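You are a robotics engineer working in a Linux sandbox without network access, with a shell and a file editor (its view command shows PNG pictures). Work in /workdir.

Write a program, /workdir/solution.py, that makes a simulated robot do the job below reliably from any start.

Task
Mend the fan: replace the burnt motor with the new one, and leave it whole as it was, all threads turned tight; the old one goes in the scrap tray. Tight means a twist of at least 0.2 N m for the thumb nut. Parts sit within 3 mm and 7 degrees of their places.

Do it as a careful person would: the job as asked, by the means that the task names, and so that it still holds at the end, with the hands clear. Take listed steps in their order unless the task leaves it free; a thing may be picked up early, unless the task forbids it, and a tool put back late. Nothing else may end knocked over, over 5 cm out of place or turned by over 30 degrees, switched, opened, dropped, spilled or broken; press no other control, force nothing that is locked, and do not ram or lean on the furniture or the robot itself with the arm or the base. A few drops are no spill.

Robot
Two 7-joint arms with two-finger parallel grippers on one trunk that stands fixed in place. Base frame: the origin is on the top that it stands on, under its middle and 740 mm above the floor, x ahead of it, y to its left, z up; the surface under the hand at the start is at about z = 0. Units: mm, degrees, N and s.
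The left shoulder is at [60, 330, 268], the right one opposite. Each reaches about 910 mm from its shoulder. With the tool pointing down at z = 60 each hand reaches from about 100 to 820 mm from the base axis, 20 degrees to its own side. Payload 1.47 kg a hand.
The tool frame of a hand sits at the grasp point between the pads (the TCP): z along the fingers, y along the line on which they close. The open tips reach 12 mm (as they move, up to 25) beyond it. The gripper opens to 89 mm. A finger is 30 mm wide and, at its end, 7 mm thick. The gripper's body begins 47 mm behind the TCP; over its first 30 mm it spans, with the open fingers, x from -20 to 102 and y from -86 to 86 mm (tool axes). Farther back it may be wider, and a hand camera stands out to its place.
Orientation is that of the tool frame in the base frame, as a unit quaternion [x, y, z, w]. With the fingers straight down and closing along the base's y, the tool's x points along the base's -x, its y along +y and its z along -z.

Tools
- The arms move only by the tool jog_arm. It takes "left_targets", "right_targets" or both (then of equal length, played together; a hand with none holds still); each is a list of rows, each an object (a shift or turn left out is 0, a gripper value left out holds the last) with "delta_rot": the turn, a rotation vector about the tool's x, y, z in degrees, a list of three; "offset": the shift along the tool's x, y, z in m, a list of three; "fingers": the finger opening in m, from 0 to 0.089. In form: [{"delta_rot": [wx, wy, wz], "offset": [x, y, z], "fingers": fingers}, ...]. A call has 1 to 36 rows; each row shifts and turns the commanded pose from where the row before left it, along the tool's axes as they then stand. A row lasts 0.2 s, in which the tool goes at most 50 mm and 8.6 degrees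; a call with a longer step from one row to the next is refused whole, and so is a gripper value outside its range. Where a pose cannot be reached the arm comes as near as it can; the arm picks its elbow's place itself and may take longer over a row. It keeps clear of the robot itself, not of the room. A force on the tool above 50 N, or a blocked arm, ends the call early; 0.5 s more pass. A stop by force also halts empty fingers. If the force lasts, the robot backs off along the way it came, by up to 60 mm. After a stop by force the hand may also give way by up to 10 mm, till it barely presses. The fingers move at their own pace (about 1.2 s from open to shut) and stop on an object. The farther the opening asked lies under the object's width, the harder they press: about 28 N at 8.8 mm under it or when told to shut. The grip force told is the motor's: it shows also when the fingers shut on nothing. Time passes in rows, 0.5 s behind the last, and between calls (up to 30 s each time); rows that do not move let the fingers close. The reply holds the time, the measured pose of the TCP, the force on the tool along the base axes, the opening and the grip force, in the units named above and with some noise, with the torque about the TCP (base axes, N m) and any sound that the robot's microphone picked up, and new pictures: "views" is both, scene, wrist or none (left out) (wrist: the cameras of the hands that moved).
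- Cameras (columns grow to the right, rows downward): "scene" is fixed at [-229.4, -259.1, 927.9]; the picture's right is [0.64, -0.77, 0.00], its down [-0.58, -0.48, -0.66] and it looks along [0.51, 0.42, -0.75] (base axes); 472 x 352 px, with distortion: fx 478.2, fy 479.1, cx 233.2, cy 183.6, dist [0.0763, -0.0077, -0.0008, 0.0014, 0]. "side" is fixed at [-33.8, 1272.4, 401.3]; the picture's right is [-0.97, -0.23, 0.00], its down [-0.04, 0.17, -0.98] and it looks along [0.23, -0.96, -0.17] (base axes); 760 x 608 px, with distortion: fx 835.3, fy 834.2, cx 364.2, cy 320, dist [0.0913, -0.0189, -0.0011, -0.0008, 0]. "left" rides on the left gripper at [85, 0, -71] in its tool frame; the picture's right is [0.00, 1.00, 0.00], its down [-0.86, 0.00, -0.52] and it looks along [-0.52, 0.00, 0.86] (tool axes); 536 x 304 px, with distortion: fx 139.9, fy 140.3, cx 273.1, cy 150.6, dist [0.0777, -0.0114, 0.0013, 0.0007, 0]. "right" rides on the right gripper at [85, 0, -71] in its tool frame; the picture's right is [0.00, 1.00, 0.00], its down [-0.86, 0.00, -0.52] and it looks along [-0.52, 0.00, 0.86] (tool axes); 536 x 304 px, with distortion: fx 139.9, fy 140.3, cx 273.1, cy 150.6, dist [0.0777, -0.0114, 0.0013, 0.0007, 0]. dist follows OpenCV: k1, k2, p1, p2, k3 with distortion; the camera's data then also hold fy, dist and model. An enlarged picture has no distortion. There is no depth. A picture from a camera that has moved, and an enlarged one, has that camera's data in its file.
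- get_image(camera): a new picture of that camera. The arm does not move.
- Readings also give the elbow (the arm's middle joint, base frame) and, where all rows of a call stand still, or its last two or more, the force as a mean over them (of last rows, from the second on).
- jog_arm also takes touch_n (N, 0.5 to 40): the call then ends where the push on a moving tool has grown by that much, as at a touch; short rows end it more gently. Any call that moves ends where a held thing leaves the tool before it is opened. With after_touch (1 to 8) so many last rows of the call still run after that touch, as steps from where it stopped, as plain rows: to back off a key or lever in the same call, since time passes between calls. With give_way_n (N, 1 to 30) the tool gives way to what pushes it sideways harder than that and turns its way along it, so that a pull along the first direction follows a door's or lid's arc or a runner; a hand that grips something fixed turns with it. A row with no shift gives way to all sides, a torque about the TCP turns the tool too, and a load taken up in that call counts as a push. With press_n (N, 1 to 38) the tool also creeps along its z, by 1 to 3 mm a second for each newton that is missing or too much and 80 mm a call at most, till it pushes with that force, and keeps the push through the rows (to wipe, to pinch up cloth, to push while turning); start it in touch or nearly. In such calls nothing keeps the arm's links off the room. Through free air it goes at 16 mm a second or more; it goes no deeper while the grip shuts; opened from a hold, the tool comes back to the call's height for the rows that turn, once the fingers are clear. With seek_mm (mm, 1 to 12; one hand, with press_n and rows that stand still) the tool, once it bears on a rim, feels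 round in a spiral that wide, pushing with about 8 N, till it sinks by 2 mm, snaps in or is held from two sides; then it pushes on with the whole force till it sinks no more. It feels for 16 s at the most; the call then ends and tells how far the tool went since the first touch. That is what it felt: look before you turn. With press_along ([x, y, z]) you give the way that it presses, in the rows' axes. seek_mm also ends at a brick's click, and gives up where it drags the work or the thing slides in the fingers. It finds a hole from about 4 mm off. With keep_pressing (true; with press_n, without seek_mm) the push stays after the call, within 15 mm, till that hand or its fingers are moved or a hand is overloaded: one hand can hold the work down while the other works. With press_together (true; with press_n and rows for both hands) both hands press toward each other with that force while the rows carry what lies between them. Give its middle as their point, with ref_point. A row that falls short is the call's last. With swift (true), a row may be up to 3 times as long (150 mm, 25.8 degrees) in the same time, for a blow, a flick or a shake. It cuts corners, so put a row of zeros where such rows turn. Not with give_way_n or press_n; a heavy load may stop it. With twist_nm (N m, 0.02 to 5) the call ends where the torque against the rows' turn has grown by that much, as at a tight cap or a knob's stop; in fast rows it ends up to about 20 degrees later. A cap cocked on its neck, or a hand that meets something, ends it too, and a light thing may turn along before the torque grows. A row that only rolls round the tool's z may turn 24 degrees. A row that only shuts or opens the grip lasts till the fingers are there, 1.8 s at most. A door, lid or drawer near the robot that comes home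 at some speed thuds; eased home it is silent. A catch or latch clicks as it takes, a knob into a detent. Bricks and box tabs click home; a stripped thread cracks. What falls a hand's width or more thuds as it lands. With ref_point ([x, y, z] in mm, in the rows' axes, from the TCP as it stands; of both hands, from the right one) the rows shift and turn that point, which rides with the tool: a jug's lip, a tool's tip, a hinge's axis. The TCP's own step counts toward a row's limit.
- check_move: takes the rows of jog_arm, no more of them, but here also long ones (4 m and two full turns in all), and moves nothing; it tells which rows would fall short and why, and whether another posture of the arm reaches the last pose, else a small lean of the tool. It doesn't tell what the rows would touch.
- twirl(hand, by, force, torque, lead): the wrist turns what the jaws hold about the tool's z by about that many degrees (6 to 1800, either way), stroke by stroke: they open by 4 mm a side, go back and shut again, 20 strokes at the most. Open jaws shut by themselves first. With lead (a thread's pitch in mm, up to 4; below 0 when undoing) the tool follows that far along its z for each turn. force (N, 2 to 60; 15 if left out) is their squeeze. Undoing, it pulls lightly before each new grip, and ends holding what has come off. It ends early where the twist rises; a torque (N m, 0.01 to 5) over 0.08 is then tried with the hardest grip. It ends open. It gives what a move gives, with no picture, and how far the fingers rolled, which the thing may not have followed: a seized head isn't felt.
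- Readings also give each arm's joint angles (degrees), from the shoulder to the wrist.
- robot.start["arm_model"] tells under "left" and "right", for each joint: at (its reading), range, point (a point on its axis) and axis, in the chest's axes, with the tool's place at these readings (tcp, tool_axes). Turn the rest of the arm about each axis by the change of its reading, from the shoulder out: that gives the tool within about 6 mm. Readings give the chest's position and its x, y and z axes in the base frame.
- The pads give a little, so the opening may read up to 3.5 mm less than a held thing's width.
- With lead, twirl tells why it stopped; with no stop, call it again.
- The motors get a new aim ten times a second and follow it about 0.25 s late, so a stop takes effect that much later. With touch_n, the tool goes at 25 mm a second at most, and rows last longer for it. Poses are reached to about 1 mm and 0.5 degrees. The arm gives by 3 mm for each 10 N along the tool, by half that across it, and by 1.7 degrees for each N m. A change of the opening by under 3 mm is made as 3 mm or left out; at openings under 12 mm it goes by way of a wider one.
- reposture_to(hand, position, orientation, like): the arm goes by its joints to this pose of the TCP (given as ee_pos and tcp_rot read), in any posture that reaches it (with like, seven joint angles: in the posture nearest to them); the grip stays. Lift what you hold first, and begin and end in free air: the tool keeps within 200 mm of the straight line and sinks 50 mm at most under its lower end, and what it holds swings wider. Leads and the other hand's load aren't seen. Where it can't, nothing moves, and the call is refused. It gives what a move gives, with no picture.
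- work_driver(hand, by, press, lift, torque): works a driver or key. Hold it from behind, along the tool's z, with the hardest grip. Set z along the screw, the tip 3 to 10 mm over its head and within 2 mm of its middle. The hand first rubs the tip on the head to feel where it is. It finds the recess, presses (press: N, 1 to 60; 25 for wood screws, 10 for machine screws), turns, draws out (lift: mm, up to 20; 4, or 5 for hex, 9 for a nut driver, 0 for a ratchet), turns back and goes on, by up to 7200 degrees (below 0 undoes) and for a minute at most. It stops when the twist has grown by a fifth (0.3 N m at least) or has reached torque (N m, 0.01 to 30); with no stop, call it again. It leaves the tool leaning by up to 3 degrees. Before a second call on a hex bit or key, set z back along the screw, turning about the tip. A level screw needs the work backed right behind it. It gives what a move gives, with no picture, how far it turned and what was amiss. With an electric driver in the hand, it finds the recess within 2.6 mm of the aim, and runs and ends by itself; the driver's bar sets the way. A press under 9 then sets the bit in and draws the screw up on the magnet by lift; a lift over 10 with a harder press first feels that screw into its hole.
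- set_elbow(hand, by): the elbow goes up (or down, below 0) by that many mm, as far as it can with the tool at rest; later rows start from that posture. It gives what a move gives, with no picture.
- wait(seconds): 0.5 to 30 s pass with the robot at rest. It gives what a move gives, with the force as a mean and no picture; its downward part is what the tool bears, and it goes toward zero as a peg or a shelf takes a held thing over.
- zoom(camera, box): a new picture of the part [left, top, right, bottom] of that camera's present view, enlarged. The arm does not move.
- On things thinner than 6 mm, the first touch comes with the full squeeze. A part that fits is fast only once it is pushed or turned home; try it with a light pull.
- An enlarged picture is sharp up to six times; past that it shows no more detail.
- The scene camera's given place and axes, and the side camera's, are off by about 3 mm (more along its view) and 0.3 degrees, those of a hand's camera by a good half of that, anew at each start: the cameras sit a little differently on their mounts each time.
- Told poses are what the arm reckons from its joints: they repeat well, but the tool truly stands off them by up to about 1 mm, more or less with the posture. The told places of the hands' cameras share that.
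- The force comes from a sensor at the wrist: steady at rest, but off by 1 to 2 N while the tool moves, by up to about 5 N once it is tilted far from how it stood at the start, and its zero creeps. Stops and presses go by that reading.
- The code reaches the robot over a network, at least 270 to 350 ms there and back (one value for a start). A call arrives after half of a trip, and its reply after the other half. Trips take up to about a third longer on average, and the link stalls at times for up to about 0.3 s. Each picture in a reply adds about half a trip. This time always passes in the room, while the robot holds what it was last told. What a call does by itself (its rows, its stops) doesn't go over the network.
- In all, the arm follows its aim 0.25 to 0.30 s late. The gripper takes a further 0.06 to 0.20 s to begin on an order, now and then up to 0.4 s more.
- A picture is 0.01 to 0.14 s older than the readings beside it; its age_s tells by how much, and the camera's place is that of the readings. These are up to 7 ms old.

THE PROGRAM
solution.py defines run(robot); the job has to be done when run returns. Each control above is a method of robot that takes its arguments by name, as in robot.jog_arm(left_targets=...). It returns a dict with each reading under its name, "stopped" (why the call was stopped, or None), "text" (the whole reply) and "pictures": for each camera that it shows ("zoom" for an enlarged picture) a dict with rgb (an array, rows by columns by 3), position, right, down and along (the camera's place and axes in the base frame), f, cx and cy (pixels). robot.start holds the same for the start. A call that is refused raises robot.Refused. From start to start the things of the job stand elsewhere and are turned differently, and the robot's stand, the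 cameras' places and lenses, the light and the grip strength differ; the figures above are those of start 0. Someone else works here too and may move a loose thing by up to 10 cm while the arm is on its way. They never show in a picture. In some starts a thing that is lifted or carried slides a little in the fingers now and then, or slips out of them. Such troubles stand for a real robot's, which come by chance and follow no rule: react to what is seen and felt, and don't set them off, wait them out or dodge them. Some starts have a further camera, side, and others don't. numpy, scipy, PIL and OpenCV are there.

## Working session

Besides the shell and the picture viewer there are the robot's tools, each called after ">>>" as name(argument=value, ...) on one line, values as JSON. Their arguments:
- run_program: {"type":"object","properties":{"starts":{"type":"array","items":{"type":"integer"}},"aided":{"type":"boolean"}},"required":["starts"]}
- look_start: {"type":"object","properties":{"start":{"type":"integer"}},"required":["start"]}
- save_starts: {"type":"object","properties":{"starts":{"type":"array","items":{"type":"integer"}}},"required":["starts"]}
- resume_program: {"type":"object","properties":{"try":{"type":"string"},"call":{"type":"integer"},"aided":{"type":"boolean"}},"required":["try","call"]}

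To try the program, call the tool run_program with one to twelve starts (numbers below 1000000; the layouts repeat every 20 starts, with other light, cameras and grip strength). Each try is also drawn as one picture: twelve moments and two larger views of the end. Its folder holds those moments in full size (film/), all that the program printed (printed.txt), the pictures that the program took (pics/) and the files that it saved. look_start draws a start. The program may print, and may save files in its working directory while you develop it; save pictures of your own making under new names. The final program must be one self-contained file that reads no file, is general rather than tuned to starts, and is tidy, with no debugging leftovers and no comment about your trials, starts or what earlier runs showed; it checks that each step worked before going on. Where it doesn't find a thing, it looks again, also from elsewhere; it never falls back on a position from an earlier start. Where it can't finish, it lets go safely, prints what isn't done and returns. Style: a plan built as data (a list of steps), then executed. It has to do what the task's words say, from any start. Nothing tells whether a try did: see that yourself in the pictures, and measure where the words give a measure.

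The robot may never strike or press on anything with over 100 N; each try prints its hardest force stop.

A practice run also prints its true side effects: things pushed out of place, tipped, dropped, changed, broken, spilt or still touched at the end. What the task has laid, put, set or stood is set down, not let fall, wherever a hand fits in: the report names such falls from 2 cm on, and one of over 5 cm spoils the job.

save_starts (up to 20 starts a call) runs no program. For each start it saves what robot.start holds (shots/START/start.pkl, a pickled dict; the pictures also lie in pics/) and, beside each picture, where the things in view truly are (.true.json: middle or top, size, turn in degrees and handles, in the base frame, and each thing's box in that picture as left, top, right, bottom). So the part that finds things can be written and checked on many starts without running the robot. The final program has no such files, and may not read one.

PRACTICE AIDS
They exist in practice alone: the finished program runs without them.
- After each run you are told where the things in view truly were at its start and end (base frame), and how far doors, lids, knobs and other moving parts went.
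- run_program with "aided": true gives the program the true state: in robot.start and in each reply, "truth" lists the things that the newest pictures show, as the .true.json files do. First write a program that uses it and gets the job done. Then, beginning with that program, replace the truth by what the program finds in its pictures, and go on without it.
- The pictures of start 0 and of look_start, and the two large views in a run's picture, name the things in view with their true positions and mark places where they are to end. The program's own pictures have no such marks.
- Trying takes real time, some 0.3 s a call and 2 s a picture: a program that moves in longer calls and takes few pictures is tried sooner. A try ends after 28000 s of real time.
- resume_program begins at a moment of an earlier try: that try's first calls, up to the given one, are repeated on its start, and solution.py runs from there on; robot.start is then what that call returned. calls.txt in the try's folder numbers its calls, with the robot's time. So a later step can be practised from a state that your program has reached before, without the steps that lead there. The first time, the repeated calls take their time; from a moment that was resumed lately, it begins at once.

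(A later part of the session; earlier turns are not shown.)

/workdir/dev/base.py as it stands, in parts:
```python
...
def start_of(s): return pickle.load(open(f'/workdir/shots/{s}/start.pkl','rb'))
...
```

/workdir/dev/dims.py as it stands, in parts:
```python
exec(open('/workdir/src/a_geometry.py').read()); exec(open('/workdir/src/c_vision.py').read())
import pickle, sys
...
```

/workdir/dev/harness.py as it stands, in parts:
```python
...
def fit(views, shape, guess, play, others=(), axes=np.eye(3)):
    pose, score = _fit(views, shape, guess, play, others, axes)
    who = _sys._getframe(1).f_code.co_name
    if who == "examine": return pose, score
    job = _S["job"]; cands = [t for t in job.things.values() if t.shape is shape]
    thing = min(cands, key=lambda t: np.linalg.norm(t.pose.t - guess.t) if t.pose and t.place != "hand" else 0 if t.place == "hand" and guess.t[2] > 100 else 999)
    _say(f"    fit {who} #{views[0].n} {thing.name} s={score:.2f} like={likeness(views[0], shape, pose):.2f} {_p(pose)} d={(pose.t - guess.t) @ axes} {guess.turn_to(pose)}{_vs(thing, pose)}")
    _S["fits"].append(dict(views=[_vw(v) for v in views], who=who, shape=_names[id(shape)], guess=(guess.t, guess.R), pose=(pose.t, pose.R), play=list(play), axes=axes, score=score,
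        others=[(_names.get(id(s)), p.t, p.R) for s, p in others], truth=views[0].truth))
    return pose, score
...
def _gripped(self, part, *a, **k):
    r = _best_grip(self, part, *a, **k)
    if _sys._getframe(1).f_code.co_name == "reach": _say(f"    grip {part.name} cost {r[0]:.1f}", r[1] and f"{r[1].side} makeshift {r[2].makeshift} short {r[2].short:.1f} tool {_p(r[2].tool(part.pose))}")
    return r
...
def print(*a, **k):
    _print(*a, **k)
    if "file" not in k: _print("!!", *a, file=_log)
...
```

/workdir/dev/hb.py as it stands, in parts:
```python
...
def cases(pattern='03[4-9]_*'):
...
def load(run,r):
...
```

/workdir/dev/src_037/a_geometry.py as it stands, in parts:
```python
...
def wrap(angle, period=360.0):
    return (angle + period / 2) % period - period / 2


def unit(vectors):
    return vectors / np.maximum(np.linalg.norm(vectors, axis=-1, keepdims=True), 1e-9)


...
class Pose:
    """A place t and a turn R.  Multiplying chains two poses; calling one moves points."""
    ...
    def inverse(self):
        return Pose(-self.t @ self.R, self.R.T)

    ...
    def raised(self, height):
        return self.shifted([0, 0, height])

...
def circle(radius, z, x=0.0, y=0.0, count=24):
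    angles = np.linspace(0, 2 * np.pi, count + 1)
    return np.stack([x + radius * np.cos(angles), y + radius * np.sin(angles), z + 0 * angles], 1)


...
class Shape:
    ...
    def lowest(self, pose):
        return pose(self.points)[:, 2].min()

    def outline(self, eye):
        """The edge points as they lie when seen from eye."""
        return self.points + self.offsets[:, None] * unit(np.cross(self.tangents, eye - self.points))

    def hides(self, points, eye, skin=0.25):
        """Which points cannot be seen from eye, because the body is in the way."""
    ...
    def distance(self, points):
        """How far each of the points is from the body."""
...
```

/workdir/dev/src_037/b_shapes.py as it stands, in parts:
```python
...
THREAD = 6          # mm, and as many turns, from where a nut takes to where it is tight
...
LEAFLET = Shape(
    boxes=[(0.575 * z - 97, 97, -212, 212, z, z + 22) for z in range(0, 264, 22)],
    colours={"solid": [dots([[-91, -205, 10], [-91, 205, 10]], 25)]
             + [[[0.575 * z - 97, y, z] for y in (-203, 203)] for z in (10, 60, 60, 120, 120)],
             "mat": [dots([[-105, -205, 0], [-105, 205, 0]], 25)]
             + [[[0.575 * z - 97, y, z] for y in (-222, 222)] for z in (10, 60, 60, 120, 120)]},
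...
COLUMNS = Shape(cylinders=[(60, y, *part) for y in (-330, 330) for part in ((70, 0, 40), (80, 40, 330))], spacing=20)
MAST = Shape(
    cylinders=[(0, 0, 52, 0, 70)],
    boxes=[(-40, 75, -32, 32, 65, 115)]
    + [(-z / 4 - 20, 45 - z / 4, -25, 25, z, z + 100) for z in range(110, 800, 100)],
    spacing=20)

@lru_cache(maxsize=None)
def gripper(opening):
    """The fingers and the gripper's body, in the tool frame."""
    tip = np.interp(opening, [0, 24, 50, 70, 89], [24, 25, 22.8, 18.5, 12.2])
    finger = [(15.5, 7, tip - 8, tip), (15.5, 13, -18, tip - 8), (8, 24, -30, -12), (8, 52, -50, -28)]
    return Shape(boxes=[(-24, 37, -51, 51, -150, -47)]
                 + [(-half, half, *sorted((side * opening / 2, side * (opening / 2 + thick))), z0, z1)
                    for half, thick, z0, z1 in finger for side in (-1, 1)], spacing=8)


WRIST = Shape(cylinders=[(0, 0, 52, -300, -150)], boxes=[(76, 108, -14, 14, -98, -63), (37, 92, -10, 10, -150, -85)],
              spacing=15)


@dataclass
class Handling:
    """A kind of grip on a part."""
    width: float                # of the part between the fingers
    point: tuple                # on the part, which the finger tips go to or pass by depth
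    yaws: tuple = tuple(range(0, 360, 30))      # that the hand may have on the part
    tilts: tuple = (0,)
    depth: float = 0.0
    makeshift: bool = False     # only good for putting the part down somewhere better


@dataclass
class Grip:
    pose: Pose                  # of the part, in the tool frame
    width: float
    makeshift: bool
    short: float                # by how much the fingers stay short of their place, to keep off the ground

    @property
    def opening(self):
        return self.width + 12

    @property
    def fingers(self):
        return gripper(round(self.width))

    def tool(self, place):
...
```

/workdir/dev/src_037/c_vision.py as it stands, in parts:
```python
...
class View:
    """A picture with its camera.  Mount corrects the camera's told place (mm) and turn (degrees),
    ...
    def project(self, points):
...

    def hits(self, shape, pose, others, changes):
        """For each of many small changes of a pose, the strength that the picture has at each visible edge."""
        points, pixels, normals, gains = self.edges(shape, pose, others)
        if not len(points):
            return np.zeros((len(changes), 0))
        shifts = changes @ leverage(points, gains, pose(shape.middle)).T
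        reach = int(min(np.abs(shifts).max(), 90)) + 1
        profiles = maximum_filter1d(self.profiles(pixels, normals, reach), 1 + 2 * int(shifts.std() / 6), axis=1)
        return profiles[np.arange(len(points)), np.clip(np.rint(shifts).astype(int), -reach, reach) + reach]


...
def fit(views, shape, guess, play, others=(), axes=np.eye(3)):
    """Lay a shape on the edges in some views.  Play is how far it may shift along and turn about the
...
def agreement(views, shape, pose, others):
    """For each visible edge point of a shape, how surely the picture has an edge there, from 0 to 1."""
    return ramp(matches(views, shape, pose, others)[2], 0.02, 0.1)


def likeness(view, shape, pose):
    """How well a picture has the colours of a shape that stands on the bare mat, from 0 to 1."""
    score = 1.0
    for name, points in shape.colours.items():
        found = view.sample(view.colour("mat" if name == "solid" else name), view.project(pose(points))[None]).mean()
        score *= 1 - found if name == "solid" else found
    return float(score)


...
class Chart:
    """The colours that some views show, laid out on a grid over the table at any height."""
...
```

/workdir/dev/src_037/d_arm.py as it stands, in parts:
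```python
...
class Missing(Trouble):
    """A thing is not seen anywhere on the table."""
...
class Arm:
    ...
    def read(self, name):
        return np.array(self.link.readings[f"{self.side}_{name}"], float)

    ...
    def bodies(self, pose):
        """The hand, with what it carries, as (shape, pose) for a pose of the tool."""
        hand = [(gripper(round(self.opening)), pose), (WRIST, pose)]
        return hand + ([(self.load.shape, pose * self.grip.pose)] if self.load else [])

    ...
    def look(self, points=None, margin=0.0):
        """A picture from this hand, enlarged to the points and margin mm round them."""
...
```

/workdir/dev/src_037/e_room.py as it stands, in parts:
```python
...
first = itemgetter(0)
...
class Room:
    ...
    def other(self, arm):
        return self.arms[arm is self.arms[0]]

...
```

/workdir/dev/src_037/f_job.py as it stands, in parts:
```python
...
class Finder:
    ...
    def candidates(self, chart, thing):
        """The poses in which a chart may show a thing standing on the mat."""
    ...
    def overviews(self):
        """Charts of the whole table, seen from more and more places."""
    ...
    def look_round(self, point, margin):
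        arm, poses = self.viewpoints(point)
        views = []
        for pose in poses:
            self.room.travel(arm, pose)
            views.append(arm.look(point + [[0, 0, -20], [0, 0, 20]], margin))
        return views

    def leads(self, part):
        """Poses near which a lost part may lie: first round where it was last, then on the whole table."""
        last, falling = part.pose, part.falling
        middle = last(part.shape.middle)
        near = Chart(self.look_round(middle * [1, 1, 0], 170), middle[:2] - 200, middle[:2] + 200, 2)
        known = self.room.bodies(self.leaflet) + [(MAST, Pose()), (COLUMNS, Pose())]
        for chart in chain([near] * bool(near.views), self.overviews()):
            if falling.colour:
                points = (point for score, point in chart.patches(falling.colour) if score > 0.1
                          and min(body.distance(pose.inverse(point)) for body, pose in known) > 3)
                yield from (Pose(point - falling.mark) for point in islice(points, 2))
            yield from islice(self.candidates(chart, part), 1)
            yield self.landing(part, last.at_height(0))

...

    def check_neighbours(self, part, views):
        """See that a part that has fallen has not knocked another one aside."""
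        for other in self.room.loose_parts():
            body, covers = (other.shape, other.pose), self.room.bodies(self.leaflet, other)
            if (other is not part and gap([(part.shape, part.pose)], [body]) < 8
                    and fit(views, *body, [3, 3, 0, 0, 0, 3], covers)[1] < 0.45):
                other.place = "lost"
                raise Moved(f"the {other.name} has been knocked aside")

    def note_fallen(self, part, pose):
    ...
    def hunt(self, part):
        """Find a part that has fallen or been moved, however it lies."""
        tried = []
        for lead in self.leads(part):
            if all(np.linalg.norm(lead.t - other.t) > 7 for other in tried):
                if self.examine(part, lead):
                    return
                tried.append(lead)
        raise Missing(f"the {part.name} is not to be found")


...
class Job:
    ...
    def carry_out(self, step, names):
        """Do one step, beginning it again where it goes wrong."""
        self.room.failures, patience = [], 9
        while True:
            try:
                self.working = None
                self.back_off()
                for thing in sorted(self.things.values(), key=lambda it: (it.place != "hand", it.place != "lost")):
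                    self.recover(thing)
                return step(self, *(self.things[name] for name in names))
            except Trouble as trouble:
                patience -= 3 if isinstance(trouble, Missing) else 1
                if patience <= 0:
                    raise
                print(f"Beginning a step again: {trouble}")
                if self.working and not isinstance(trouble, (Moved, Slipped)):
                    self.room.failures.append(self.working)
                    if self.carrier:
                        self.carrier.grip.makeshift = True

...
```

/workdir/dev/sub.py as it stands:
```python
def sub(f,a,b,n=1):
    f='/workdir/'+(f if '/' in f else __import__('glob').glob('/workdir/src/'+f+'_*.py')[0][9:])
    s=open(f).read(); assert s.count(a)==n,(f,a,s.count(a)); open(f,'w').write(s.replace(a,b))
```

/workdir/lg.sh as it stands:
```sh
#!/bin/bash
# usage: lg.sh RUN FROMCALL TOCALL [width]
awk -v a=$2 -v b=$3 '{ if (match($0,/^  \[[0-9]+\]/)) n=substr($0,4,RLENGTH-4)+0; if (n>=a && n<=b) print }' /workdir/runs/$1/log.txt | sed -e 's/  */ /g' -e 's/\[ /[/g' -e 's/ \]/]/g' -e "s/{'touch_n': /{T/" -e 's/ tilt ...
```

View /workdir/pics/m.png

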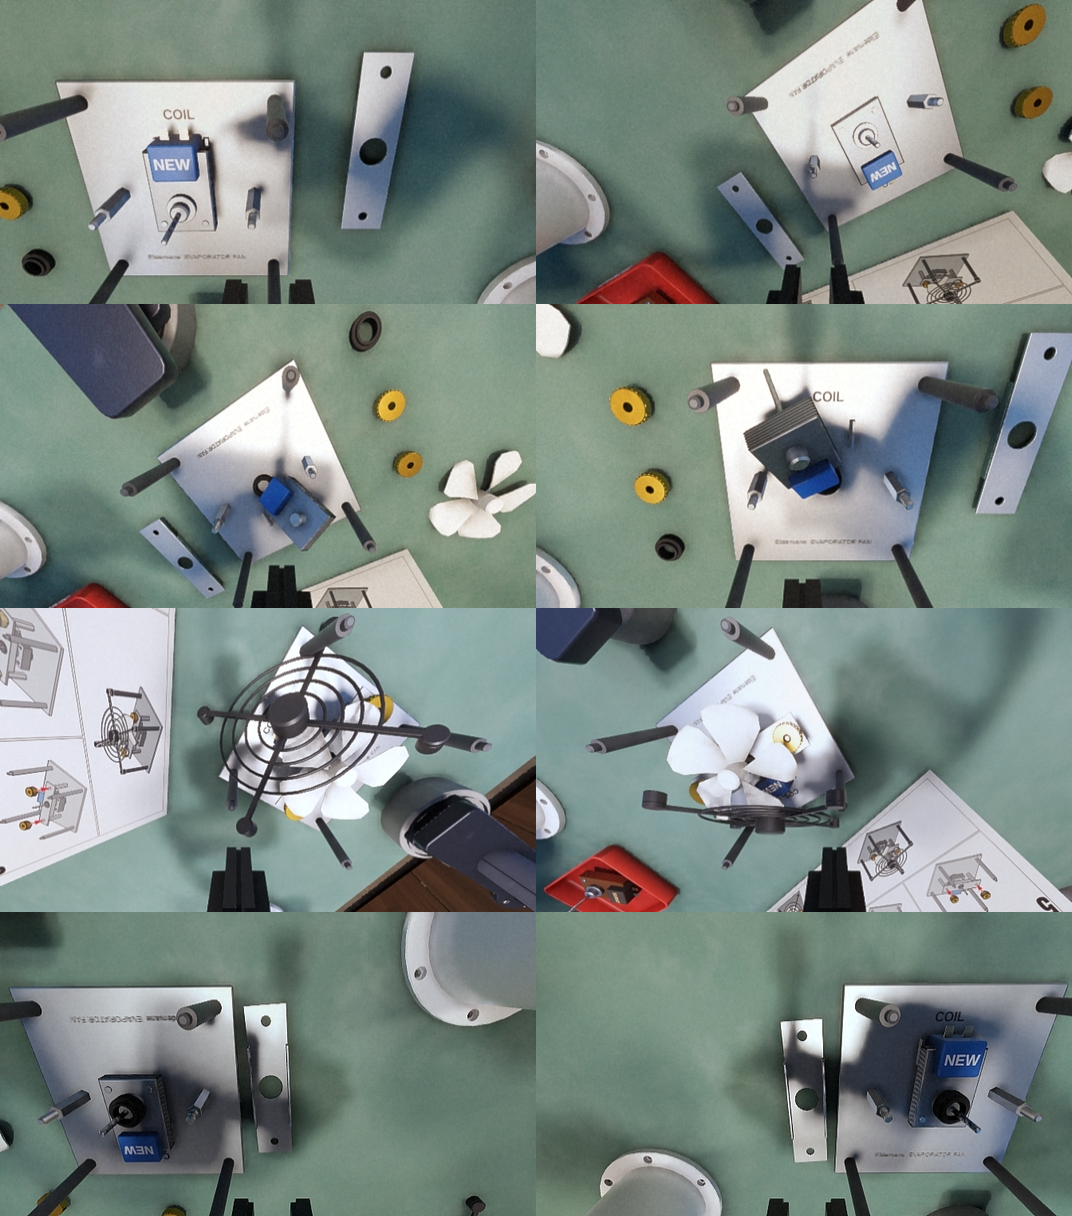

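```bash
cd /workdir; sed -i 's/if who == "examine": return/if who in ("examine", "rated"): return/' dev/harness.py; for r in 037_start*; do :; done; for d in runs/037_start*; do grep -v "fit rated" $d/log.txt > $d/l2 && mv $d/l2 $d/log.txt; done; for r in 1 4 9 47; do echo "#### $r"; grep "^!!\|makeshift True\|cost inf\|found " runs/037_start$r/log.txt | sed 's/Beginning a step again//; s/  */ /g; s/cpu [0-9]*//; s/makeshift/mk/' | cut -c1-150 | head -34; done
```

```text
#### 1
!! : the new motor slipped out of the fingers
 found new motor table [383. 336.1 0. ] y-99.0 mid [380.9 322.8 40.6]  TRUE [([380.0, 322.0, 41.0], 0)]
 grip new motor cost 48.0 left mk True short 0.0 tool [383. 336.1 73.2] y90.0 l180.0
 found new motor table [488.2 424.9 0. ] y47.8 mid [497.3 434.9 40.6]  TRUE [([497.0, 435.0, 41.0], 0)]
!! The fan is mended.
#### 4
!! : the new motor slipped out of the fingers
 found new motor table [214.3 301. 0. ] y57.8 mid [221.5 312.4 40.6]  TRUE [([221.0, 313.0, 41.0], 0)]
!! The fan is mended.
#### 9
!! : the second nut slipped out of the fingers
 found second nut fan [180.7 119. 52. ] y-0.2 mid [180.7 119. 60.2]  TRUE [([180.0, 118.0, 66.0], 0), ([320.0, -14.0, 9.0], 0)]
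!! : the bridge slipped out of the fingers
 found bridge astray [406.3 -99.3 13.1] y3.9 l172.8 mid [407.1 -99.3 6.9]  TRUE [([406.0, -101.0, 6.0], 180)]
 grip bridge cost 73.7 right mk True short 6.2 tool [ 410.4 -154.2 32.8] y72.7 l145.5
!! : the fingers missed the bridge
 found bridge astray [405.7 -98.5 13.7] y7.2 l172.1 mid [406.6 -98.3 7.5]  TRUE []
 grip bridge cost 76.9 right mk True short 7.1 tool [ 413.9 -155.1 32.5] y-99.7 l135.6
!! : the fingers missed the bridge
 found bridge astray [406.1 -97. 13.8] y7.7 l172.6 mid [406.9 -96.9 7.6]  TRUE [([406.0, -98.0, 6.0], 180)]
 grip bridge cost 73.2 right mk True short 5.4 tool [ 418.3 -150.6 32.9] y80.6 l145.7
!! : the fingers missed the bridge
 found bridge astray [409.2 -95.1 12.7] y16.8 l177.7 mid [409.4 -95. 6.4]  TRUE []
 grip bridge cost 73.9 right mk True short 5.2 tool [ 428.6 -146.6 31.3] y103.7 l146.0
!! : the fingers missed the bridge
 found bridge astray [406.6 -94.9 12.2] y28.7 l176.9 mid [406.9 -94.7 6. ]  TRUE []
 grip bridge cost 77.1 right mk True short 6.0 tool [379. -47.2 31.6] y-50.5 l145.9
!! : the fingers missed the bridge
 found bridge astray [412.9 -93.2 12.6] y-163.0 l179.2 mid [413. -93.2 6.4]  TRUE []
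 grip bridge cost 76.5 right mk True short 6.0 tool [ 433.6 -146.5 30.2] y-70.6 l136.0
!! : the bridge slipped out of the fingers
 found bridge astray [415.4 -91.5 11.2] y23.5 l178.8 mid [415.2 -91.6 5. ]  TRUE []
 grip bridge cost inf None
!! : no hand can get at the bridge
 found bridge astray [415.1 -91.7 12.2] y53.1 l179.5 mid [415.1 -91.6 5.9]  TRUE []
 grip bridge cost 84.8 right mk True short 6.4 tool [ 448.2 -138.4 30.1] y-55.8 l135.9
 found bridge table [ 361.4 -175.8 0. ] y-0.4 mid [ 361.4 -175.8 6.2]  TRUE [([360.0, -177.0, 6.0], 0)]
!! : the wheel slipped out of the fingers
 found wheel table [ 212.2 -120.1 0. ] y1.1 mid [ 213.4 -121. 14.7]  TRUE [([214.0, -122.0, 16.0], 0)]
!! The fan is mended.
#### 47
!! : the second nut slipped out of the fingers
 found second nut astray [217.5 207.9 13. ] y88.7 l88.7 mid [217.7 216.2 13.1]  TRUE [([219.0, 217.0, 12.0], 90), ([320.0, 67.0, 9.0], 0)]
 grip second nut cost 94.9 right mk True short 7.8 tool [209.4 216.4 35.4] y-51.0 l148.1
!! : the second nut slipped out of the fingers
 found second nut astray [202.1 365.1 16.3] y-29.1 l178.2 mid [202.3 365. 8.1]  TRUE [([204.0, 365.0, 9.0], 180), ([320.0, 67.0, 9.0], 0)]
 grip second nut cost 86.6 right mk True short 7.3 tool [204.1 363.2 28.8] y129.4 l171.7
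 found second nut astray [ 404. -328. 10.3] y-72.2 l89.5 mid [ 406.6 -335.8 10.4]  TRUE [([408.0, -336.0, 12.0], 90), ([320.0, 67.0, 9.0], 0)]
 grip second nut cost 47.0 right mk True short 4.1 tool [ 409.3 -344.3 30.5] y107.8 l160.5
!! : the second nut slipped out of the fingers
 found second nut table [ 400.6 -318.1 0. ] y-168.4 mid [ 400.6 -318.1 8.3]  TRUE [([401.0, -319.0, 9.0], 0), ([320.0, 67.0, 9.0], 0)]
!! The fan is mended.
```

```bash
cd /workdir; ./lg.sh 037_start9 458 472 170; ./lg.sh 037_start9 552 560 170; grep -n "tool \[ 448.2" runs/037_start9/log.txt | cut -c1-20
```

```text
 [459] t=1006 r repo p=[407.1 -100.9 204.8] y150 l0.2 F=[-0.4 -0.7 0.2] T=-0.03 w=14.0 g=0.2 j=[33 -9 0 130 0 58 -116] 
 look_round [407. -100.9 10.] 122 [458, 460]
 found bridge astray [406.3 -99.3 13.1] y3.9 l172.8 mid [407.1 -99.3 6.9] cpu 7 TRUE [([406.0, -101.0, 6.0], 180)]
 grip bridge cost 73.7 right makeshift True short 6.2 tool [410.4 -154.2 32.8] y72.7 l145.5
 [461] t=1016 r repo p=[405.4 -155. 205.] y-79 l34.8 F=[-1.1 -0.9 0.] T=-0.09 w=14.0 g=0.0 j=[13 -21 -1 148 44 51 66] 
 [462] t=1018 r jog_2 [0.046] p=[405.4 -154.9 204.9] y-79 l34.8 F=[-1. -0.8 0.] T=-0.08 w=46.0 g=0.0 j=[13 -21 -1 148 44 51 66] 
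 [464] t=1020 r jog_4 p=[404.7 -155.4 77.2] y-79 l34.8 F=[-0.8 -0.8 0.6] T=-0.08 w=46.0 g=0.1 j=[17 -1 -2 151 65 36 41] 
 [465] t=1023 r jog_12 {T6} p=[410.4 -153.9 33.1] y-79 l34.8 F=[-0.9 -0.9 0.1] T=-0.08 w=46.0 g=0.1 j=[17 8 -1 148 75 34 30] 
 [466] t=1024 r jog_1 p=[410.2 -154.1 33.2] y-79 l34.8 F=[-0.9 -1. 0.] T=-0.07 w=46.0 g=0.0 j=[17 8 -1 148 75 34 30] 
 [467] t=1026 r jog_2 [0.0] p=[410.2 -154. 33.] y-79 l34.3 F=[-0.8 -1.1 -0.1] T=-0.08 w=0.0 g=14.7 j=[17 8 -1 148 74 33 31] 
!! Beginning a step again: the fingers missed the bridge
 [468] t=1028 r jog_2 [0.014] p=[410.6 -154.1 33.6] y-79 l34.3 F=[-1.2 -0.9 2.6] T=-0.08 w=14.0 g=0.1 j=[17 8 -1 148 74 34 31] 
 [469] t=1032 r jog_12 {T12} p=[405. -155.1 77.5] y-79 l34.2 F=[-0.8 -0.7 -0.2] T=-0.07 w=14.0 g=0.0 j=[17 -1 -1 151 64 36 42] 
 [470] t=1034 r jog_7 p=[404.4 -154.9 205.1] y-79 l34.2 F=[-1.2 -1.1 -0.3] T=-0.09 w=14.0 g=0.0 j=[13 -21 -1 148 43 52 66] 
 hunt bridge last [406.3 -99.3 13.1] y3.9 l172.8
 [471] t=1036 r repo p=[407.4 -98.9 204.8] y0 l0.3 F=[-0.6 -0.8 0.1] T=-0.03 w=14.0 g=0.0 j=[32 -8 2 130 0 58 33] 
 [552] t=1229 r jog_2 [0.046] p=[433.3 -146.8 205.4] y112 l43.8 F=[-0.7 0. -0.3] T=-0.07 w=46.0 g=0.1 j=[19 -1 -14 129 44 73 -128] 
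 [554] t=1231 r jog_4 p=[433.6 -146.6 75.6] y112 l44.0 F=[-0.4 0. -0.5] T=-0.05 w=46.0 g=0.1 j=[18 15 -12 132 54 61 -144] 
 [555] t=1234 r jog_12 {T6} p=[433.6 -146.7 30.] y112 l44.0 F=[-0.5 0. 0.] T=-0.05 w=46.0 g=0.1 j=[17 22 -10 131 58 58 -150] 
 [556] t=1235 r jog_1 p=[433.5 -146.6 30.1] y112 l43.9 F=[-0.6 0. -0.1] T=-0.07 w=46.0 g=0.1 j=[17 22 -10 131 58 58 -150] 
 [557] t=1237 r jog_2 [0.0] p=[433.4 -146.6 31.] y112 l44.0 F=[-2.5 -0.9 4.1] T=-0.04 w=29.6 g=26.6 j=[17 22 -10 131 58 58 -150] 
 [558] t=1238 r jog_12 {T12} p=[433.3 -146.4 39.7] y112 l43.8 F=[-0.5 0. -0.3] T=-0.05 w=0.0 g=22.6 j=[17 20 -10 131 58 58 -149] @3 the held thing left the tool 
 [559] t=1240 r jog_4 p=[433.2 -146.5 39.6] y112 l43.8 F=[-0.5 -0.1 -0.4] T=-0.06 w=0.0 g=22.7 j=[17 20 -10 131 58 58 -149] 
!! Beginning a step again: the bridge slipped out of the fingers
 [560] t=1242 r jog_2 [0.014] p=[433.2 -146.5 39.6] y112 l43.8 F=[-0.6 0. -0.4] T=-0.07 w=14.0 g=0.1 j=[17 20 -10 131 58 58 -149] 
631:    grip bridge 
```

```bash
cd /workdir; cat > /tmp/t.py <<'E'
exec(open('/workdir/dev/base.py').read())
ims=[]
import glob
for f in ('start0/pics/000_side.png','start0/pics/000_scene.png'):
    im=cv2.imread('/workdir/'+f); print(im.shape)
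s=start_of(0)
p=s['pictures']['side']; v=View(p)
for side in ('left','right'):
    T=Pose(s[side+'_ee_pos'],Rotation.from_quat(s[side+'_tcp_rot']).as_matrix())
    c=v.project(T([[0,0,-15]]))[0]; print(c)
    x0,y0=int(c[0]-70),int(c[1]-70)
    im=np.asarray(p['rgb'])[max(y0,0):y0+140,max(x0,0):x0+140,::-1].astype(np.uint8)
    im=cv2.resize(im,None,fx=4,fy=4,interpolation=cv2.INTER_CUBIC)
    for q in v.project(T(gripper(89).points)):
        cv2.circle(im,(int((q[0]-max(x0,0)+.5)*4),int((q[1]-max(y0,0)+.5)*4)),1,(0,0,255),-1)
    ims.append(cv2.resize(im,(560,560)))
cv2.imwrite('/workdir/pics/m.png',np.hstack(ims))
E
python /tmp/t.py
```

```text
(608, 760, 3)
(352, 472, 3)
[133.79 257.53]
[250.21 214.84]
```

View /workdir/pics/m.png

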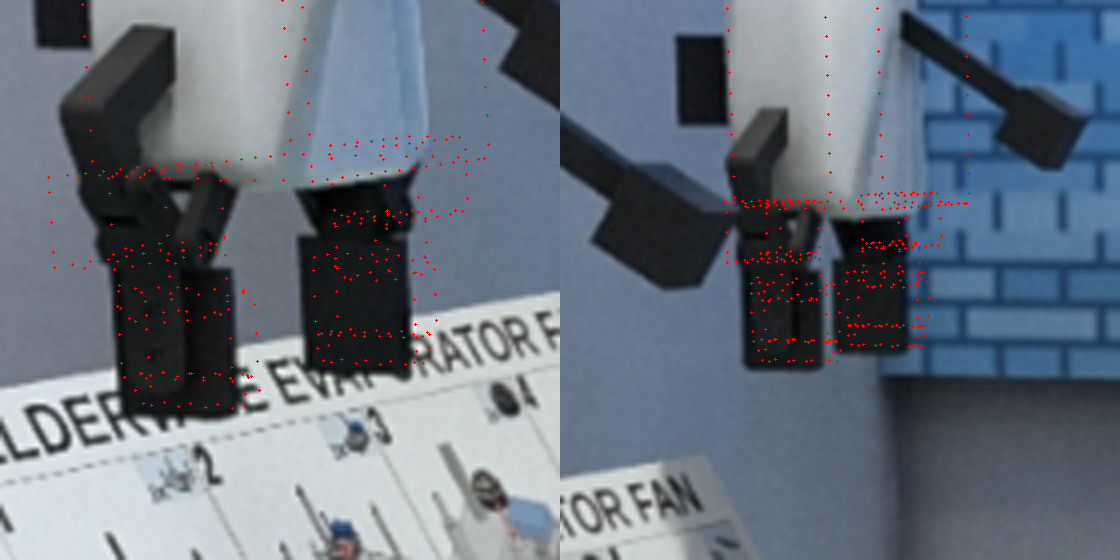

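```bash
cd /workdir; python - <<'E'
exec(open('/workdir/dev/sub.py').read())
sub('c','''    def hits(self, shape''','''    def strays(self, known, blinds):
        """For each of eight directions, how many pixels it is to the nearest edge that the known
        bodies do not account for.  Edges within the outlines of the blinds do not count either."""
        least = 100 * (0.2 + 3 * self.grain)
        edges = cv2.Canny(*(np.int16(100 * slope) for slope in self.slopes), least, 1.5 * least, L2gradient=True)
        for body in known:
            for pixel in self.edges(*body, [other for other in known if other is not body])[1]:
                cv2.circle(edges, np.int32(pixel.round()).tolist(), round(self.focal[0] / 110), 0, -1)
        for shape, pose in blinds + self.fingers:
            ahead = pose(shape.points)[self.camera.inverse(pose(shape.points))[:, 2] > 20]
            if len(ahead):
                cv2.fillConvexPoly(edges, cv2.convexHull(np.int32(self.project(ahead))), 0)
        normals = np.angle(((self.slopes[0] + 1j * self.slopes[1]) ** 2).sum(2), deg=True) / 2
        return np.float32([distance_transform_edt((edges == 0) | (np.abs(wrap(normals - angle, 180)) > 20))
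                           for angle in np.arange(0, 180, 22.5)])

    def hits(self, shape''')
sub('c','''def likeness(view''','''def sweep(views, strays, shape, point, reach):
    """Poses, turned any way and within reach of a point, that lay a shape on the stray edges of some
    views; the likeliest first.  Many are drawn by lot, and the best are improved by ever smaller changes."""
    rng, sights = np.random.default_rng(0), []
    sides, hull = unit(rng.normal(size=(200, 3))), np.float32(rng.choice(shape.points, 60) - shape.middle)
    for eye in shape.middle + 250 * sides:
        points = shape.outline(eye)
        seen = np.flatnonzero(~shape.hides(points, eye))
        seen = seen[np.linspace(0, len(seen) - 1, 64).astype(int)]
        sights.append(np.vstack([points[seen] - shape.middle, shape.tangents[seen]]).T)
    sights = np.float32(sights)

    def misfit(places, turns, most):
        cost = np.maximum(0, -(turns[:, 2] @ hull.T).min(1) - places[:, 2] - 2) / 20
        for view, distances in zip(views, strays):
            t, R = np.float32(view.camera.inverse(places)), np.float32(view.camera.R.T @ turns)
            lines = (R @ sights[(np.einsum("nij,ni->nj", R, t) @ sides.T).argmin(1)]).transpose(1, 0, 2)
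            (x, y, z), (dx, dy, dz) = lines[..., :64] + t.T[..., None], lines[..., 64:]
            way = np.rint(np.arctan2(z * dx - x * dz, y * dz - z * dy) * 8 / np.pi).astype(int) % 8
            u, v = (np.clip(side / z * f + c + 0.5, 0, size - 1).astype(int)
                    for side, f, c, size in zip((x, y), view.focal, view.centre, distances.shape[:0:-1]))
            cost += np.minimum(distances[way, v, u] * np.abs(z) / view.focal[0] / most, 1).mean(1)
        return cost

    turns = Rotation.random(SW[0], random_state=0).as_matrix()
    places = np.append(point[:2], 0) + rng.uniform(-reach, reach, (len(turns), 3)) * [1, 1, 0]
    places[:, 2] = np.maximum(0, rng.uniform(-200, 100, len(turns))) - (turns[:, 2] @ hull.T).min(1)
    costs = np.hstack([misfit(*some, SW[2]) for some in zip(np.split(places, 100), np.split(turns, 100))])
    for count, step in zip(np.geomspace(SW[1], 60, SW[3]).astype(int), np.geomspace(SW[4], 1.5, SW[3])):
        best = np.argsort(costs)[:count]
        changes = rng.normal(size=(12, count, 6)) * step * np.linspace(0, 1, 12)[:, None, None] ** 0.5
        places = places[best] + changes[..., :3]
        turns = np.array([Rotation.from_rotvec(change[:, 3:] * 1.5 / shape.size).as_matrix() for change in changes]) @ turns[best]
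        costs = np.array([misfit(*some, 3 + step * (SW[2] - 3) / SW[4]) for some in zip(places, turns)])
        best = costs.argmin(0), np.arange(count)
        places, turns, costs = places[best], turns[best], costs[best]
    found = []
    for k in np.argsort(costs):
        pose = Pose(places[k], turns[k]) * Pose(-shape.middle)
        if all(np.linalg.norm(pose.t - other.t) + 25 * np.linalg.norm(pose.R[:, 2] - other.R[:, 2]) > 10 for other in found):
            found.append(pose); pose.cost = costs[k]
    return found


def likeness(view''')
E
cat > dev/hb4.py <<'E'
import sys
__name__='x'
exec(open('/workdir/dev/hb.py').read())
SW=eval(os.environ.get('SW','(200000,4000,15,24,9)'))
C=[('037_start28',0,1,(244,-1,70),None),('037_start57',2,3,(225,43,27),136),('036_start1',0,1,(296,353,37),55),('036_start13',0,1,(279,327,16),111),
('036_start9',4,5,None,180),('034_start10',0,1,(181,61,86),0),('034_start3',0,2,(179,-39,46),0),('037_start57',0,1,(192,11,47),0),('034_start7',6,7,(193,62,47),0),('037_start12',-2,-1,(173,174,6),180)]
for i,(run,kw,kc,c,tilt) in enumerate(C):
    if i%2!=int(sys.argv[1]) or len(sys.argv)>2 and str(i) not in sys.argv[2]: continue
    R=pickle.load(open(f'/workdir/runs/{run}/rounds.pkl','rb'))
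    for k,reach in ((kw,170),(kc,70)):
        job,part,vs=load(run,R[k]); f=job.finder
        t0=time.process_time()
        known=job.room.bodies(f.leaflet); st=[v.strays(known,[(LEAFLET,f.leaflet.pose),(MAST,Pose())]) for v in vs]
        if os.environ.get('SHOW'): cv2.imwrite(f'/tmp/s{i}_{reach}.png',np.hstack([cv2.resize(np.uint8(np.where((s.min(0)==0)[...,None],[0,0,255],v.rgb[:,:,::-1]*.8)),(536,304)) for v,s in zip(vs,st)]))
        found=sweep(vs,st,part.shape,R[k]['point'],reach)
        cc=np.array(c if c else R[kc]['point'])
        print(i,run,part.name,reach,'tilt',tilt,'|',' '.join(f"{np.linalg.norm(p(part.shape.middle)-cc):.0f}/{p.lean:.0f}/{p.cost:.2f}" for p in found[:6]),'cpu',round(time.process_time()-t0),flush=True)
E
export OMP_NUM_THREADS=1 OPENBLAS_NUM_THREADS=1; (SHOW=1 timeout 560 python dev/hb4.py 0 > /tmp/h0.txt 2>&1 & SHOW=1 timeout 560 python dev/hb4.py 1 > /tmp/h1.txt 2>&1; wait); cat /tmp/h0.txt /tmp/h1.txt | sort -s -k1,1 | cut -c1-170 | tail -30
```

```text
0 037_start28 guard 170 tilt None | 1/51/0.56 cpu 3
0 037_start28 guard 70 tilt None | 1/51/0.63 5/57/0.73 cpu 3
1 037_start57 new motor 170 tilt 136 | 1/137/0.55 44/44/0.85 cpu 3
1 037_start57 new motor 70 tilt 136 | 2/136/0.43 cpu 3
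2 036_start1 new motor 170 tilt 55 | 2/52/1.10 46/118/1.17 8/36/1.18 3/64/1.19 360/129/1.20 cpu 3
2 036_start1 new motor 70 tilt 55 | 1/55/0.68 cpu 3
3 036_start13 new motor 170 tilt 111 | 3/110/0.56 2/116/0.69 cpu 3
3 036_start13 new motor 70 tilt 111 | 2/110/0.54 cpu 3
4 036_start9 bridge 170 tilt 180 | 4/180/0.55 3/2/0.61 5/166/0.67 5/161/0.72 cpu 3
4 036_start9 bridge 70 tilt 180 | 4/180/0.44 2/4/0.58 cpu 3
5 034_start10 wheel 170 tilt 0 | 3/2/0.63 cpu 3
5 034_start10 wheel 70 tilt 0 | 2/1/0.81 cpu 3
6 034_start3 bridge 170 tilt 0 | 253/85/0.32 262/105/0.37 251/94/0.42 253/92/0.42 265/90/0.43 254/102/0.43 cpu 3
6 034_start3 bridge 70 tilt 0 | 192/76/0.79 2/5/0.93 3/168/0.97 6/15/0.98 10/171/1.00 5/177/1.02 cpu 3
7 037_start57 new motor 170 tilt 0 | 1/2/0.58 5/15/0.66 cpu 3
7 037_start57 new motor 70 tilt 0 | 2/2/0.39 cpu 3
8 034_start7 burnt motor 170 tilt 0 | 3/1/0.64 cpu 3
8 034_start7 burnt motor 70 tilt 0 | 154/117/1.41 156/131/1.44 179/66/1.44 144/67/1.45 123/137/1.45 149/134/1.46 cpu 3
9 037_start12 bridge 170 tilt 180 | 4/176/0.40 1/4/0.43 7/7/0.51 12/169/0.51 9/10/0.51 14/170/0.52 cpu 3
9 037_start12 bridge 70 tilt 180 | 1/176/0.33 1/6/0.39 9/174/0.40 4/170/0.44 15/171/0.46 22/158/0.49 cpu 3
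```

```bash
cd /workdir; python - <<'E'
import re
exec(open('/workdir/dev/sub.py').read())
s=open('src/c_vision.py').read()
a=s.index('def sweep('); b=s.index('def likeness(')
s=s[:a]+'''@lru_cache(maxsize=None)
def sights(shape):
    """Many sides from which a shape can be seen, and for each, 64 visible edge points and their tangents."""
    sides, found = unit(np.random.default_rng(0).normal(size=(200, 3))), []
    for eye in shape.middle + 250 * sides:
        points = shape.outline(eye)
        seen = np.flatnonzero(~shape.hides(points, eye))
        seen = seen[np.linspace(0, len(seen) - 1, 64).astype(int)]
        found.append(np.vstack([points[seen] - shape.middle, shape.tangents[seen]]).T)
    return sides, np.float32(found)


def misfits(view, strays, shape, middles, turns, enough):
    """For many poses of a shape, how far its edges lie from a view's stray edges, from 0 to 1 at enough mm."""
    sides, edges = sights(shape)
    t, R = np.float32(view.camera.inverse(middles)), np.float32(view.camera.R.T @ turns)
    edges = (R @ edges[(np.einsum("nij,ni->nj", R, t) @ sides.T).argmin(1)]).transpose(1, 0, 2)
    (x, y, z), (dx, dy, dz) = edges[..., :64] + t.T[..., None], edges[..., 64:]
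    direction = np.rint(np.arctan2(z * dx - x * dz, y * dz - z * dy) * 8 / np.pi).astype(int) % 8
    z = np.maximum(z, 1)
    column, row = (np.clip(side / z * focal + centre + 0.5, 0, size - 1).astype(int)
                   for side, focal, centre, size in zip((x, y), view.focal, view.centre, strays.shape[:0:-1]))
    return np.minimum(strays[direction, row, column] * np.maximum(z, 100) / view.focal[0] / enough, 1).mean(1)


def sweep(views, strays, shape, point, reach):
    """Poses, turned any way and within reach of a point, that lay a shape on the stray edges of some views;
    the likeliest first.  Many are drawn by lot, and the best of them are improved by ever smaller changes."""
    rng = np.random.default_rng(0)
    hull = rng.choice(shape.points, 60) - shape.middle

    def rate(middles, turns, step):
        sunk = np.maximum(0, -(turns[:, 2] @ hull.T).min(1) - middles[:, 2] - 2)
        far = np.maximum(0, np.abs(middles - point)[:, :2].max(1) - reach)
        return (sunk + far) / 20 + sum(misfits(*seen, shape, middles, turns, 3 + 1.3 * step)
                                       for seen in zip(views, strays))

    steps = np.geomspace(3 + shape.size / 10, 1, 24)
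    turns = Rotation.from_quat(rng.normal(size=(400000, 4))).as_matrix()
    middles = point + rng.uniform(-reach, reach, (len(turns), 3))
    middles[:, 2] = np.maximum(0, rng.uniform(-150, 100, len(turns))) - (turns[:, 2] @ hull.T).min(1)
    costs = np.hstack([rate(*some, steps[0]) for some in zip(np.split(middles, 200), np.split(turns, 200))])
    for count, step in zip(np.geomspace(6000, 100, 24).astype(int), steps):
        order = np.argsort(costs)
        cells = np.hstack([middles / 8, 4 * turns[:, :, 2]])[order].round()
        best = order[np.sort(np.unique(cells, axis=0, return_index=True)[1])[:count]]      # one of each kind
        changes = rng.normal(size=(12, len(best), 6)) * step * np.linspace(0, 1, 12)[:, None, None] ** 0.5
        middles = middles[best] + changes[..., :3]
        turns = [Rotation.from_rotvec(some[:, 3:] * 1.5 / shape.size).as_matrix() for some in changes] @ turns[best]
        costs = np.array([rate(*some, step) for some in zip(middles, turns)])
        best = costs.argmin(0), np.arange(len(best))
        middles, turns, costs = middles[best], turns[best], costs[best]
    return [Pose(middles[k], turns[k]) * Pose(-shape.middle) for k in np.argsort(costs)]


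def distinct(items, key, apart):
    """Those items whose key is not near that of an earlier one."""
    seen = []
    for item in items:
        if all(np.linalg.norm(key(item) - other) > apart for other in seen):
            seen.append(key(item))
            yield item


'''+s[b:]
open('src/c_vision.py','w').write(s)

s=open('src/f_job.py').read()
a=s.index('    def leads(self'); b=s.index('    def check_neighbours(')
s=s[:a]+'''    def sweep(self, views, part, point, reach):
        known, blinds = self.room.bodies(self.leaflet), [(LEAFLET, self.leaflet.pose), (MAST, Pose())]
        return sweep(views, [view.strays(known, blinds) for view in views], part.shape, point, reach) if views else []

    def leads(self, part):
        """Points near which a lost part may lie: first round where it was last, then on the whole table."""
        shape, known = part.shape, self.room.bodies(self.leaflet) + [(MAST, Pose()), (COLUMNS, Pose())]
        last = part.pose(shape.middle) * [1, 1, 0]
        views = self.look_round(last, 200)
        swept = distinct((pose(shape.middle) for pose in self.sweep(views, part, last, 200)), np.array, 40)
        for chart in chain([Chart(views, last[:2] - 220, last[:2] + 220, 2)] * bool(views), self.overviews()):
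            patches = (point for score, point in (chart.patches(part.colour) if part.colour else ()) if score > 0.1
                       and min(body.distance(pose.inverse(point)) for body, pose in known) > 3)
            for _ in range(2):
                yield from islice(swept, 1)
                yield from islice(patches, 1)
            yield from (pose(shape.middle) for pose in islice(self.candidates(chart, part), 1))
            yield last

    def match(self, views, part, point, reach):
        """The pose near a point in which some views best show a part, and the share of its edges that agree."""
        shape, covers, seat = part.shape, self.room.bodies(self.leaflet), self.room.seat(part)

        def rated(guess):
            pose, score = fit(views, shape, guess, [3, 3, 3, *[np.degrees(3 / shape.size)] * 3], covers)
            merit = (agreement(views, shape, pose, covers) - 0.62).sum() if shape.lowest(pose) > -4 else -np.inf
            return merit, pose, score

        guesses = list(islice(distinct(self.sweep(views, part, point, reach),
                                       lambda pose: pose([[0, 0, -10], [0, 0, 20]]), 9), 16))
        if np.linalg.norm((seat.t - point)[:2]) < reach + shape.radius:
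            guesses += [seat, seat.raised(THREAD)]
        found = sorted(map(rated, guesses), key=first)[-3:]
        found += [rated(pose) for _, pose, _ in found]
        merit, pose, score = max(found, key=first, default=(0, None, 0))
        return pose, score * (merit > -20)

    def examine(self, part, point):
        """Look closely at a lead, and if the part is there, note how it lies.  A doubtful find gets a second look."""
        reach = 35 + part.shape.size / 2
        for enough in (0.75, 0.65):
            views = self.look_round(point, reach + part.shape.size)
            pose, score = self.match(views, part, point, reach)
            if score < 0.5:
                break
            before, point = point, pose(part.shape.middle)
            if score > enough and np.linalg.norm((point - before)[:2]) < 30:
                self.note_fallen(part, pose)
                self.check_neighbours(part, views)
                return True
        return False

'''+s[b:]
a=s.index('        tried = []\n'); b=s.index('        raise Missing(f"the {part.name} is not to be found")')
s=s[:a]+'''        if not any(self.examine(part, point) for point in distinct(self.leads(part), itemgetter(slice(2)), 20)):
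    '''+s[b:]
open('src/f_job.py','w').write(s)
E
cat > dev/hb2.py <<'E'
import sys
__name__='x'
exec(open('/workdir/dev/hb.py').read())
half=int(sys.argv[1]); sel=sys.argv[2:]; n=0
for run,k,r,t,d in cases():
    if sel and not any(s in f'{run}:{k}:' for s in sel): continue
    if k>12 and not sel: continue
    n+=1
    if half<2 and n%2!=half: continue
    job,part,vs=load(run,r); f=job.finder
    t0=time.process_time()
    pose,s=f.match(vs,part,r['point'],35+part.shape.size/2)
    mid=pose(part.shape.middle)
    e=np.linalg.norm(mid-t['centre']) if t else -1
    flag='' if t is None else ('BAD' if s>0.5 and (e>7.5 or abs(pose.lean-t['tilt'])>9) else 'MISS' if s<0.65 and d<35+part.shape.size/2 else '')
    print(run,k,r['part'],'d',round(d),'s',round(s,2),'err',round(e),'lean',round(pose.lean),t and t['tilt'],'cpu',round(time.process_time()-t0),flag,flush=True)
E
export OMP_NUM_THREADS=1 OPENBLAS_NUM_THREADS=1; (timeout 570 python dev/hb2.py 0 > /tmp/h0.txt 2>&1 & timeout 570 python dev/hb2.py 1 > /tmp/h1.txt 2>&1; wait); cat /tmp/h0.txt /tmp/h1.txt | sort -V > /tmp/h.txt; wc -l /tmp/h.txt; tail -2 /tmp/h.txt; grep -c . /tmp/h.txt; grep "BAD\|MISS\|Error\|None" /tmp/h.txt | cut -c1-120; echo; awk '/ s 0.[67]/' /tmp/h.txt | cut -c1-100 | head -30
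```

```text
116 /tmp/h.txt
037_start57 3 new motor d 38 s 0.89 err 1 lean 137 136 cpu 8 
037_start57 5 new motor d 44 s 0.89 err 1 lean 137 136 cpu 8 
116
034_start5 3 grommet d 202 s 0.64 err 188 lean 112 0 cpu 8 BAD
034_start5 6 grommet d 168 s 0.58 err 190 lean 116 0 cpu 7 BAD
034_start9 1 second nut d 9 s 0.8 err 135 lean 67 0 cpu 7 BAD
034_start9 2 second nut d 27 s 0.6 err 122 lean 80 0 cpu 6 BAD
034_start9 4 second nut d 36 s 0.65 err 79 lean 109 0 cpu 6 BAD
034_start11 1 first nut d 16 s 0.49 err 81 lean 56 0 cpu 6 MISS
034_start11 2 first nut d 20 s 0.77 err 73 lean 63 0 cpu 5 BAD
036_start9 5 bridge d 999 s 0.79 err -1 lean 179 None cpu 9 
036_start10 6 first nut d 24 s 0.0 err 85 lean 66 0 cpu 7 MISS
036_start10 7 first nut d 24 s 0.21 err 132 lean 84 0 cpu 7 MISS
036_start10 8 first nut d 41 s 0.65 err 137 lean 116 0 cpu 7 BAD
036_start10 9 first nut d 29 s 0.67 err 141 lean 118 0 cpu 7 BAD
036_start10 10 first nut d 19 s 0.65 err 129 lean 61 0 cpu 7 BAD
036_start11 1 first nut d 29 s 0.0 err 59 lean 63 0 cpu 7 MISS
036_start11 2 first nut d 15 s 0.57 err 83 lean 118 0 cpu 7 BAD
036_start35 1 second nut d 4 s 0.76 err 1 lean 10 0 cpu 6 BAD
037_start2 1 first nut d 28 s 0.85 err 84 lean 120 0 cpu 6 BAD
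037_start2 8 grommet d 153 s 0.74 err 129 lean 94 0 cpu 7 BAD
037_start2 10 grommet d 159 s 0.81 err 132 lean 93 0 cpu 7 BAD
037_start9 3 bridge d 1 s 0.68 err 9 lean 170 180 cpu 8 BAD
037_start9 9 bridge d 999 s 0.8 err -1 lean 171 None cpu 9 
037_start12 9 grommet d 157 s 0.77 err 223 lean 97 0 cpu 7 BAD

034_start3 2 bridge d 1 s 0.79 err 2 lean 0 0 cpu 9 
034_start5 3 grommet d 202 s 0.64 err 188 lean 112 0 cpu 8 BAD
034_start9 2 second nut d 27 s 0.6 err 122 lean 80 0 cpu 6 BAD
034_start9 4 second nut d 36 s 0.65 err 79 lean 109 0 cpu 6 BAD
034_start11 2 first nut d 20 s 0.77 err 73 lean 63 0 cpu 5 BAD
034_start17 11 grommet d 18 s 0.75 err 1 lean 1 0 cpu 7 
036_start1 3 new motor d 15 s 0.73 err 1 lean 56 55 cpu 8 
036_start9 1 second nut d 3 s 0.77 err 2 lean 90 90 cpu 6 
036_start9 5 bridge d 999 s 0.79 err -1 lean 179 None cpu 9 
036_start10 8 first nut d 41 s 0.65 err 137 lean 116 0 cpu 7 BAD
036_start10 9 first nut d 29 s 0.67 err 141 lean 118 0 cpu 7 BAD
036_start10 10 first nut d 19 s 0.65 err 129 lean 61 0 cpu 7 BAD
036_start18 1 wheel d 59 s 0.74 err 2 lean 0 0 cpu 8 
036_start35 1 second nut d 4 s 0.76 err 1 lean 10 0 cpu 6 BAD
037_start2 8 grommet d 153 s 0.74 err 129 lean 94 0 cpu 7 BAD
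037_start9 3 bridge d 1 s 0.68 err 9 lean 170 180 cpu 8 BAD
037_start12 9 grommet d 157 s 0.77 err 223 lean 97 0 cpu 7 BAD
037_start47 1 second nut d 2 s 0.75 err 2 lean 92 90 cpu 6 
```

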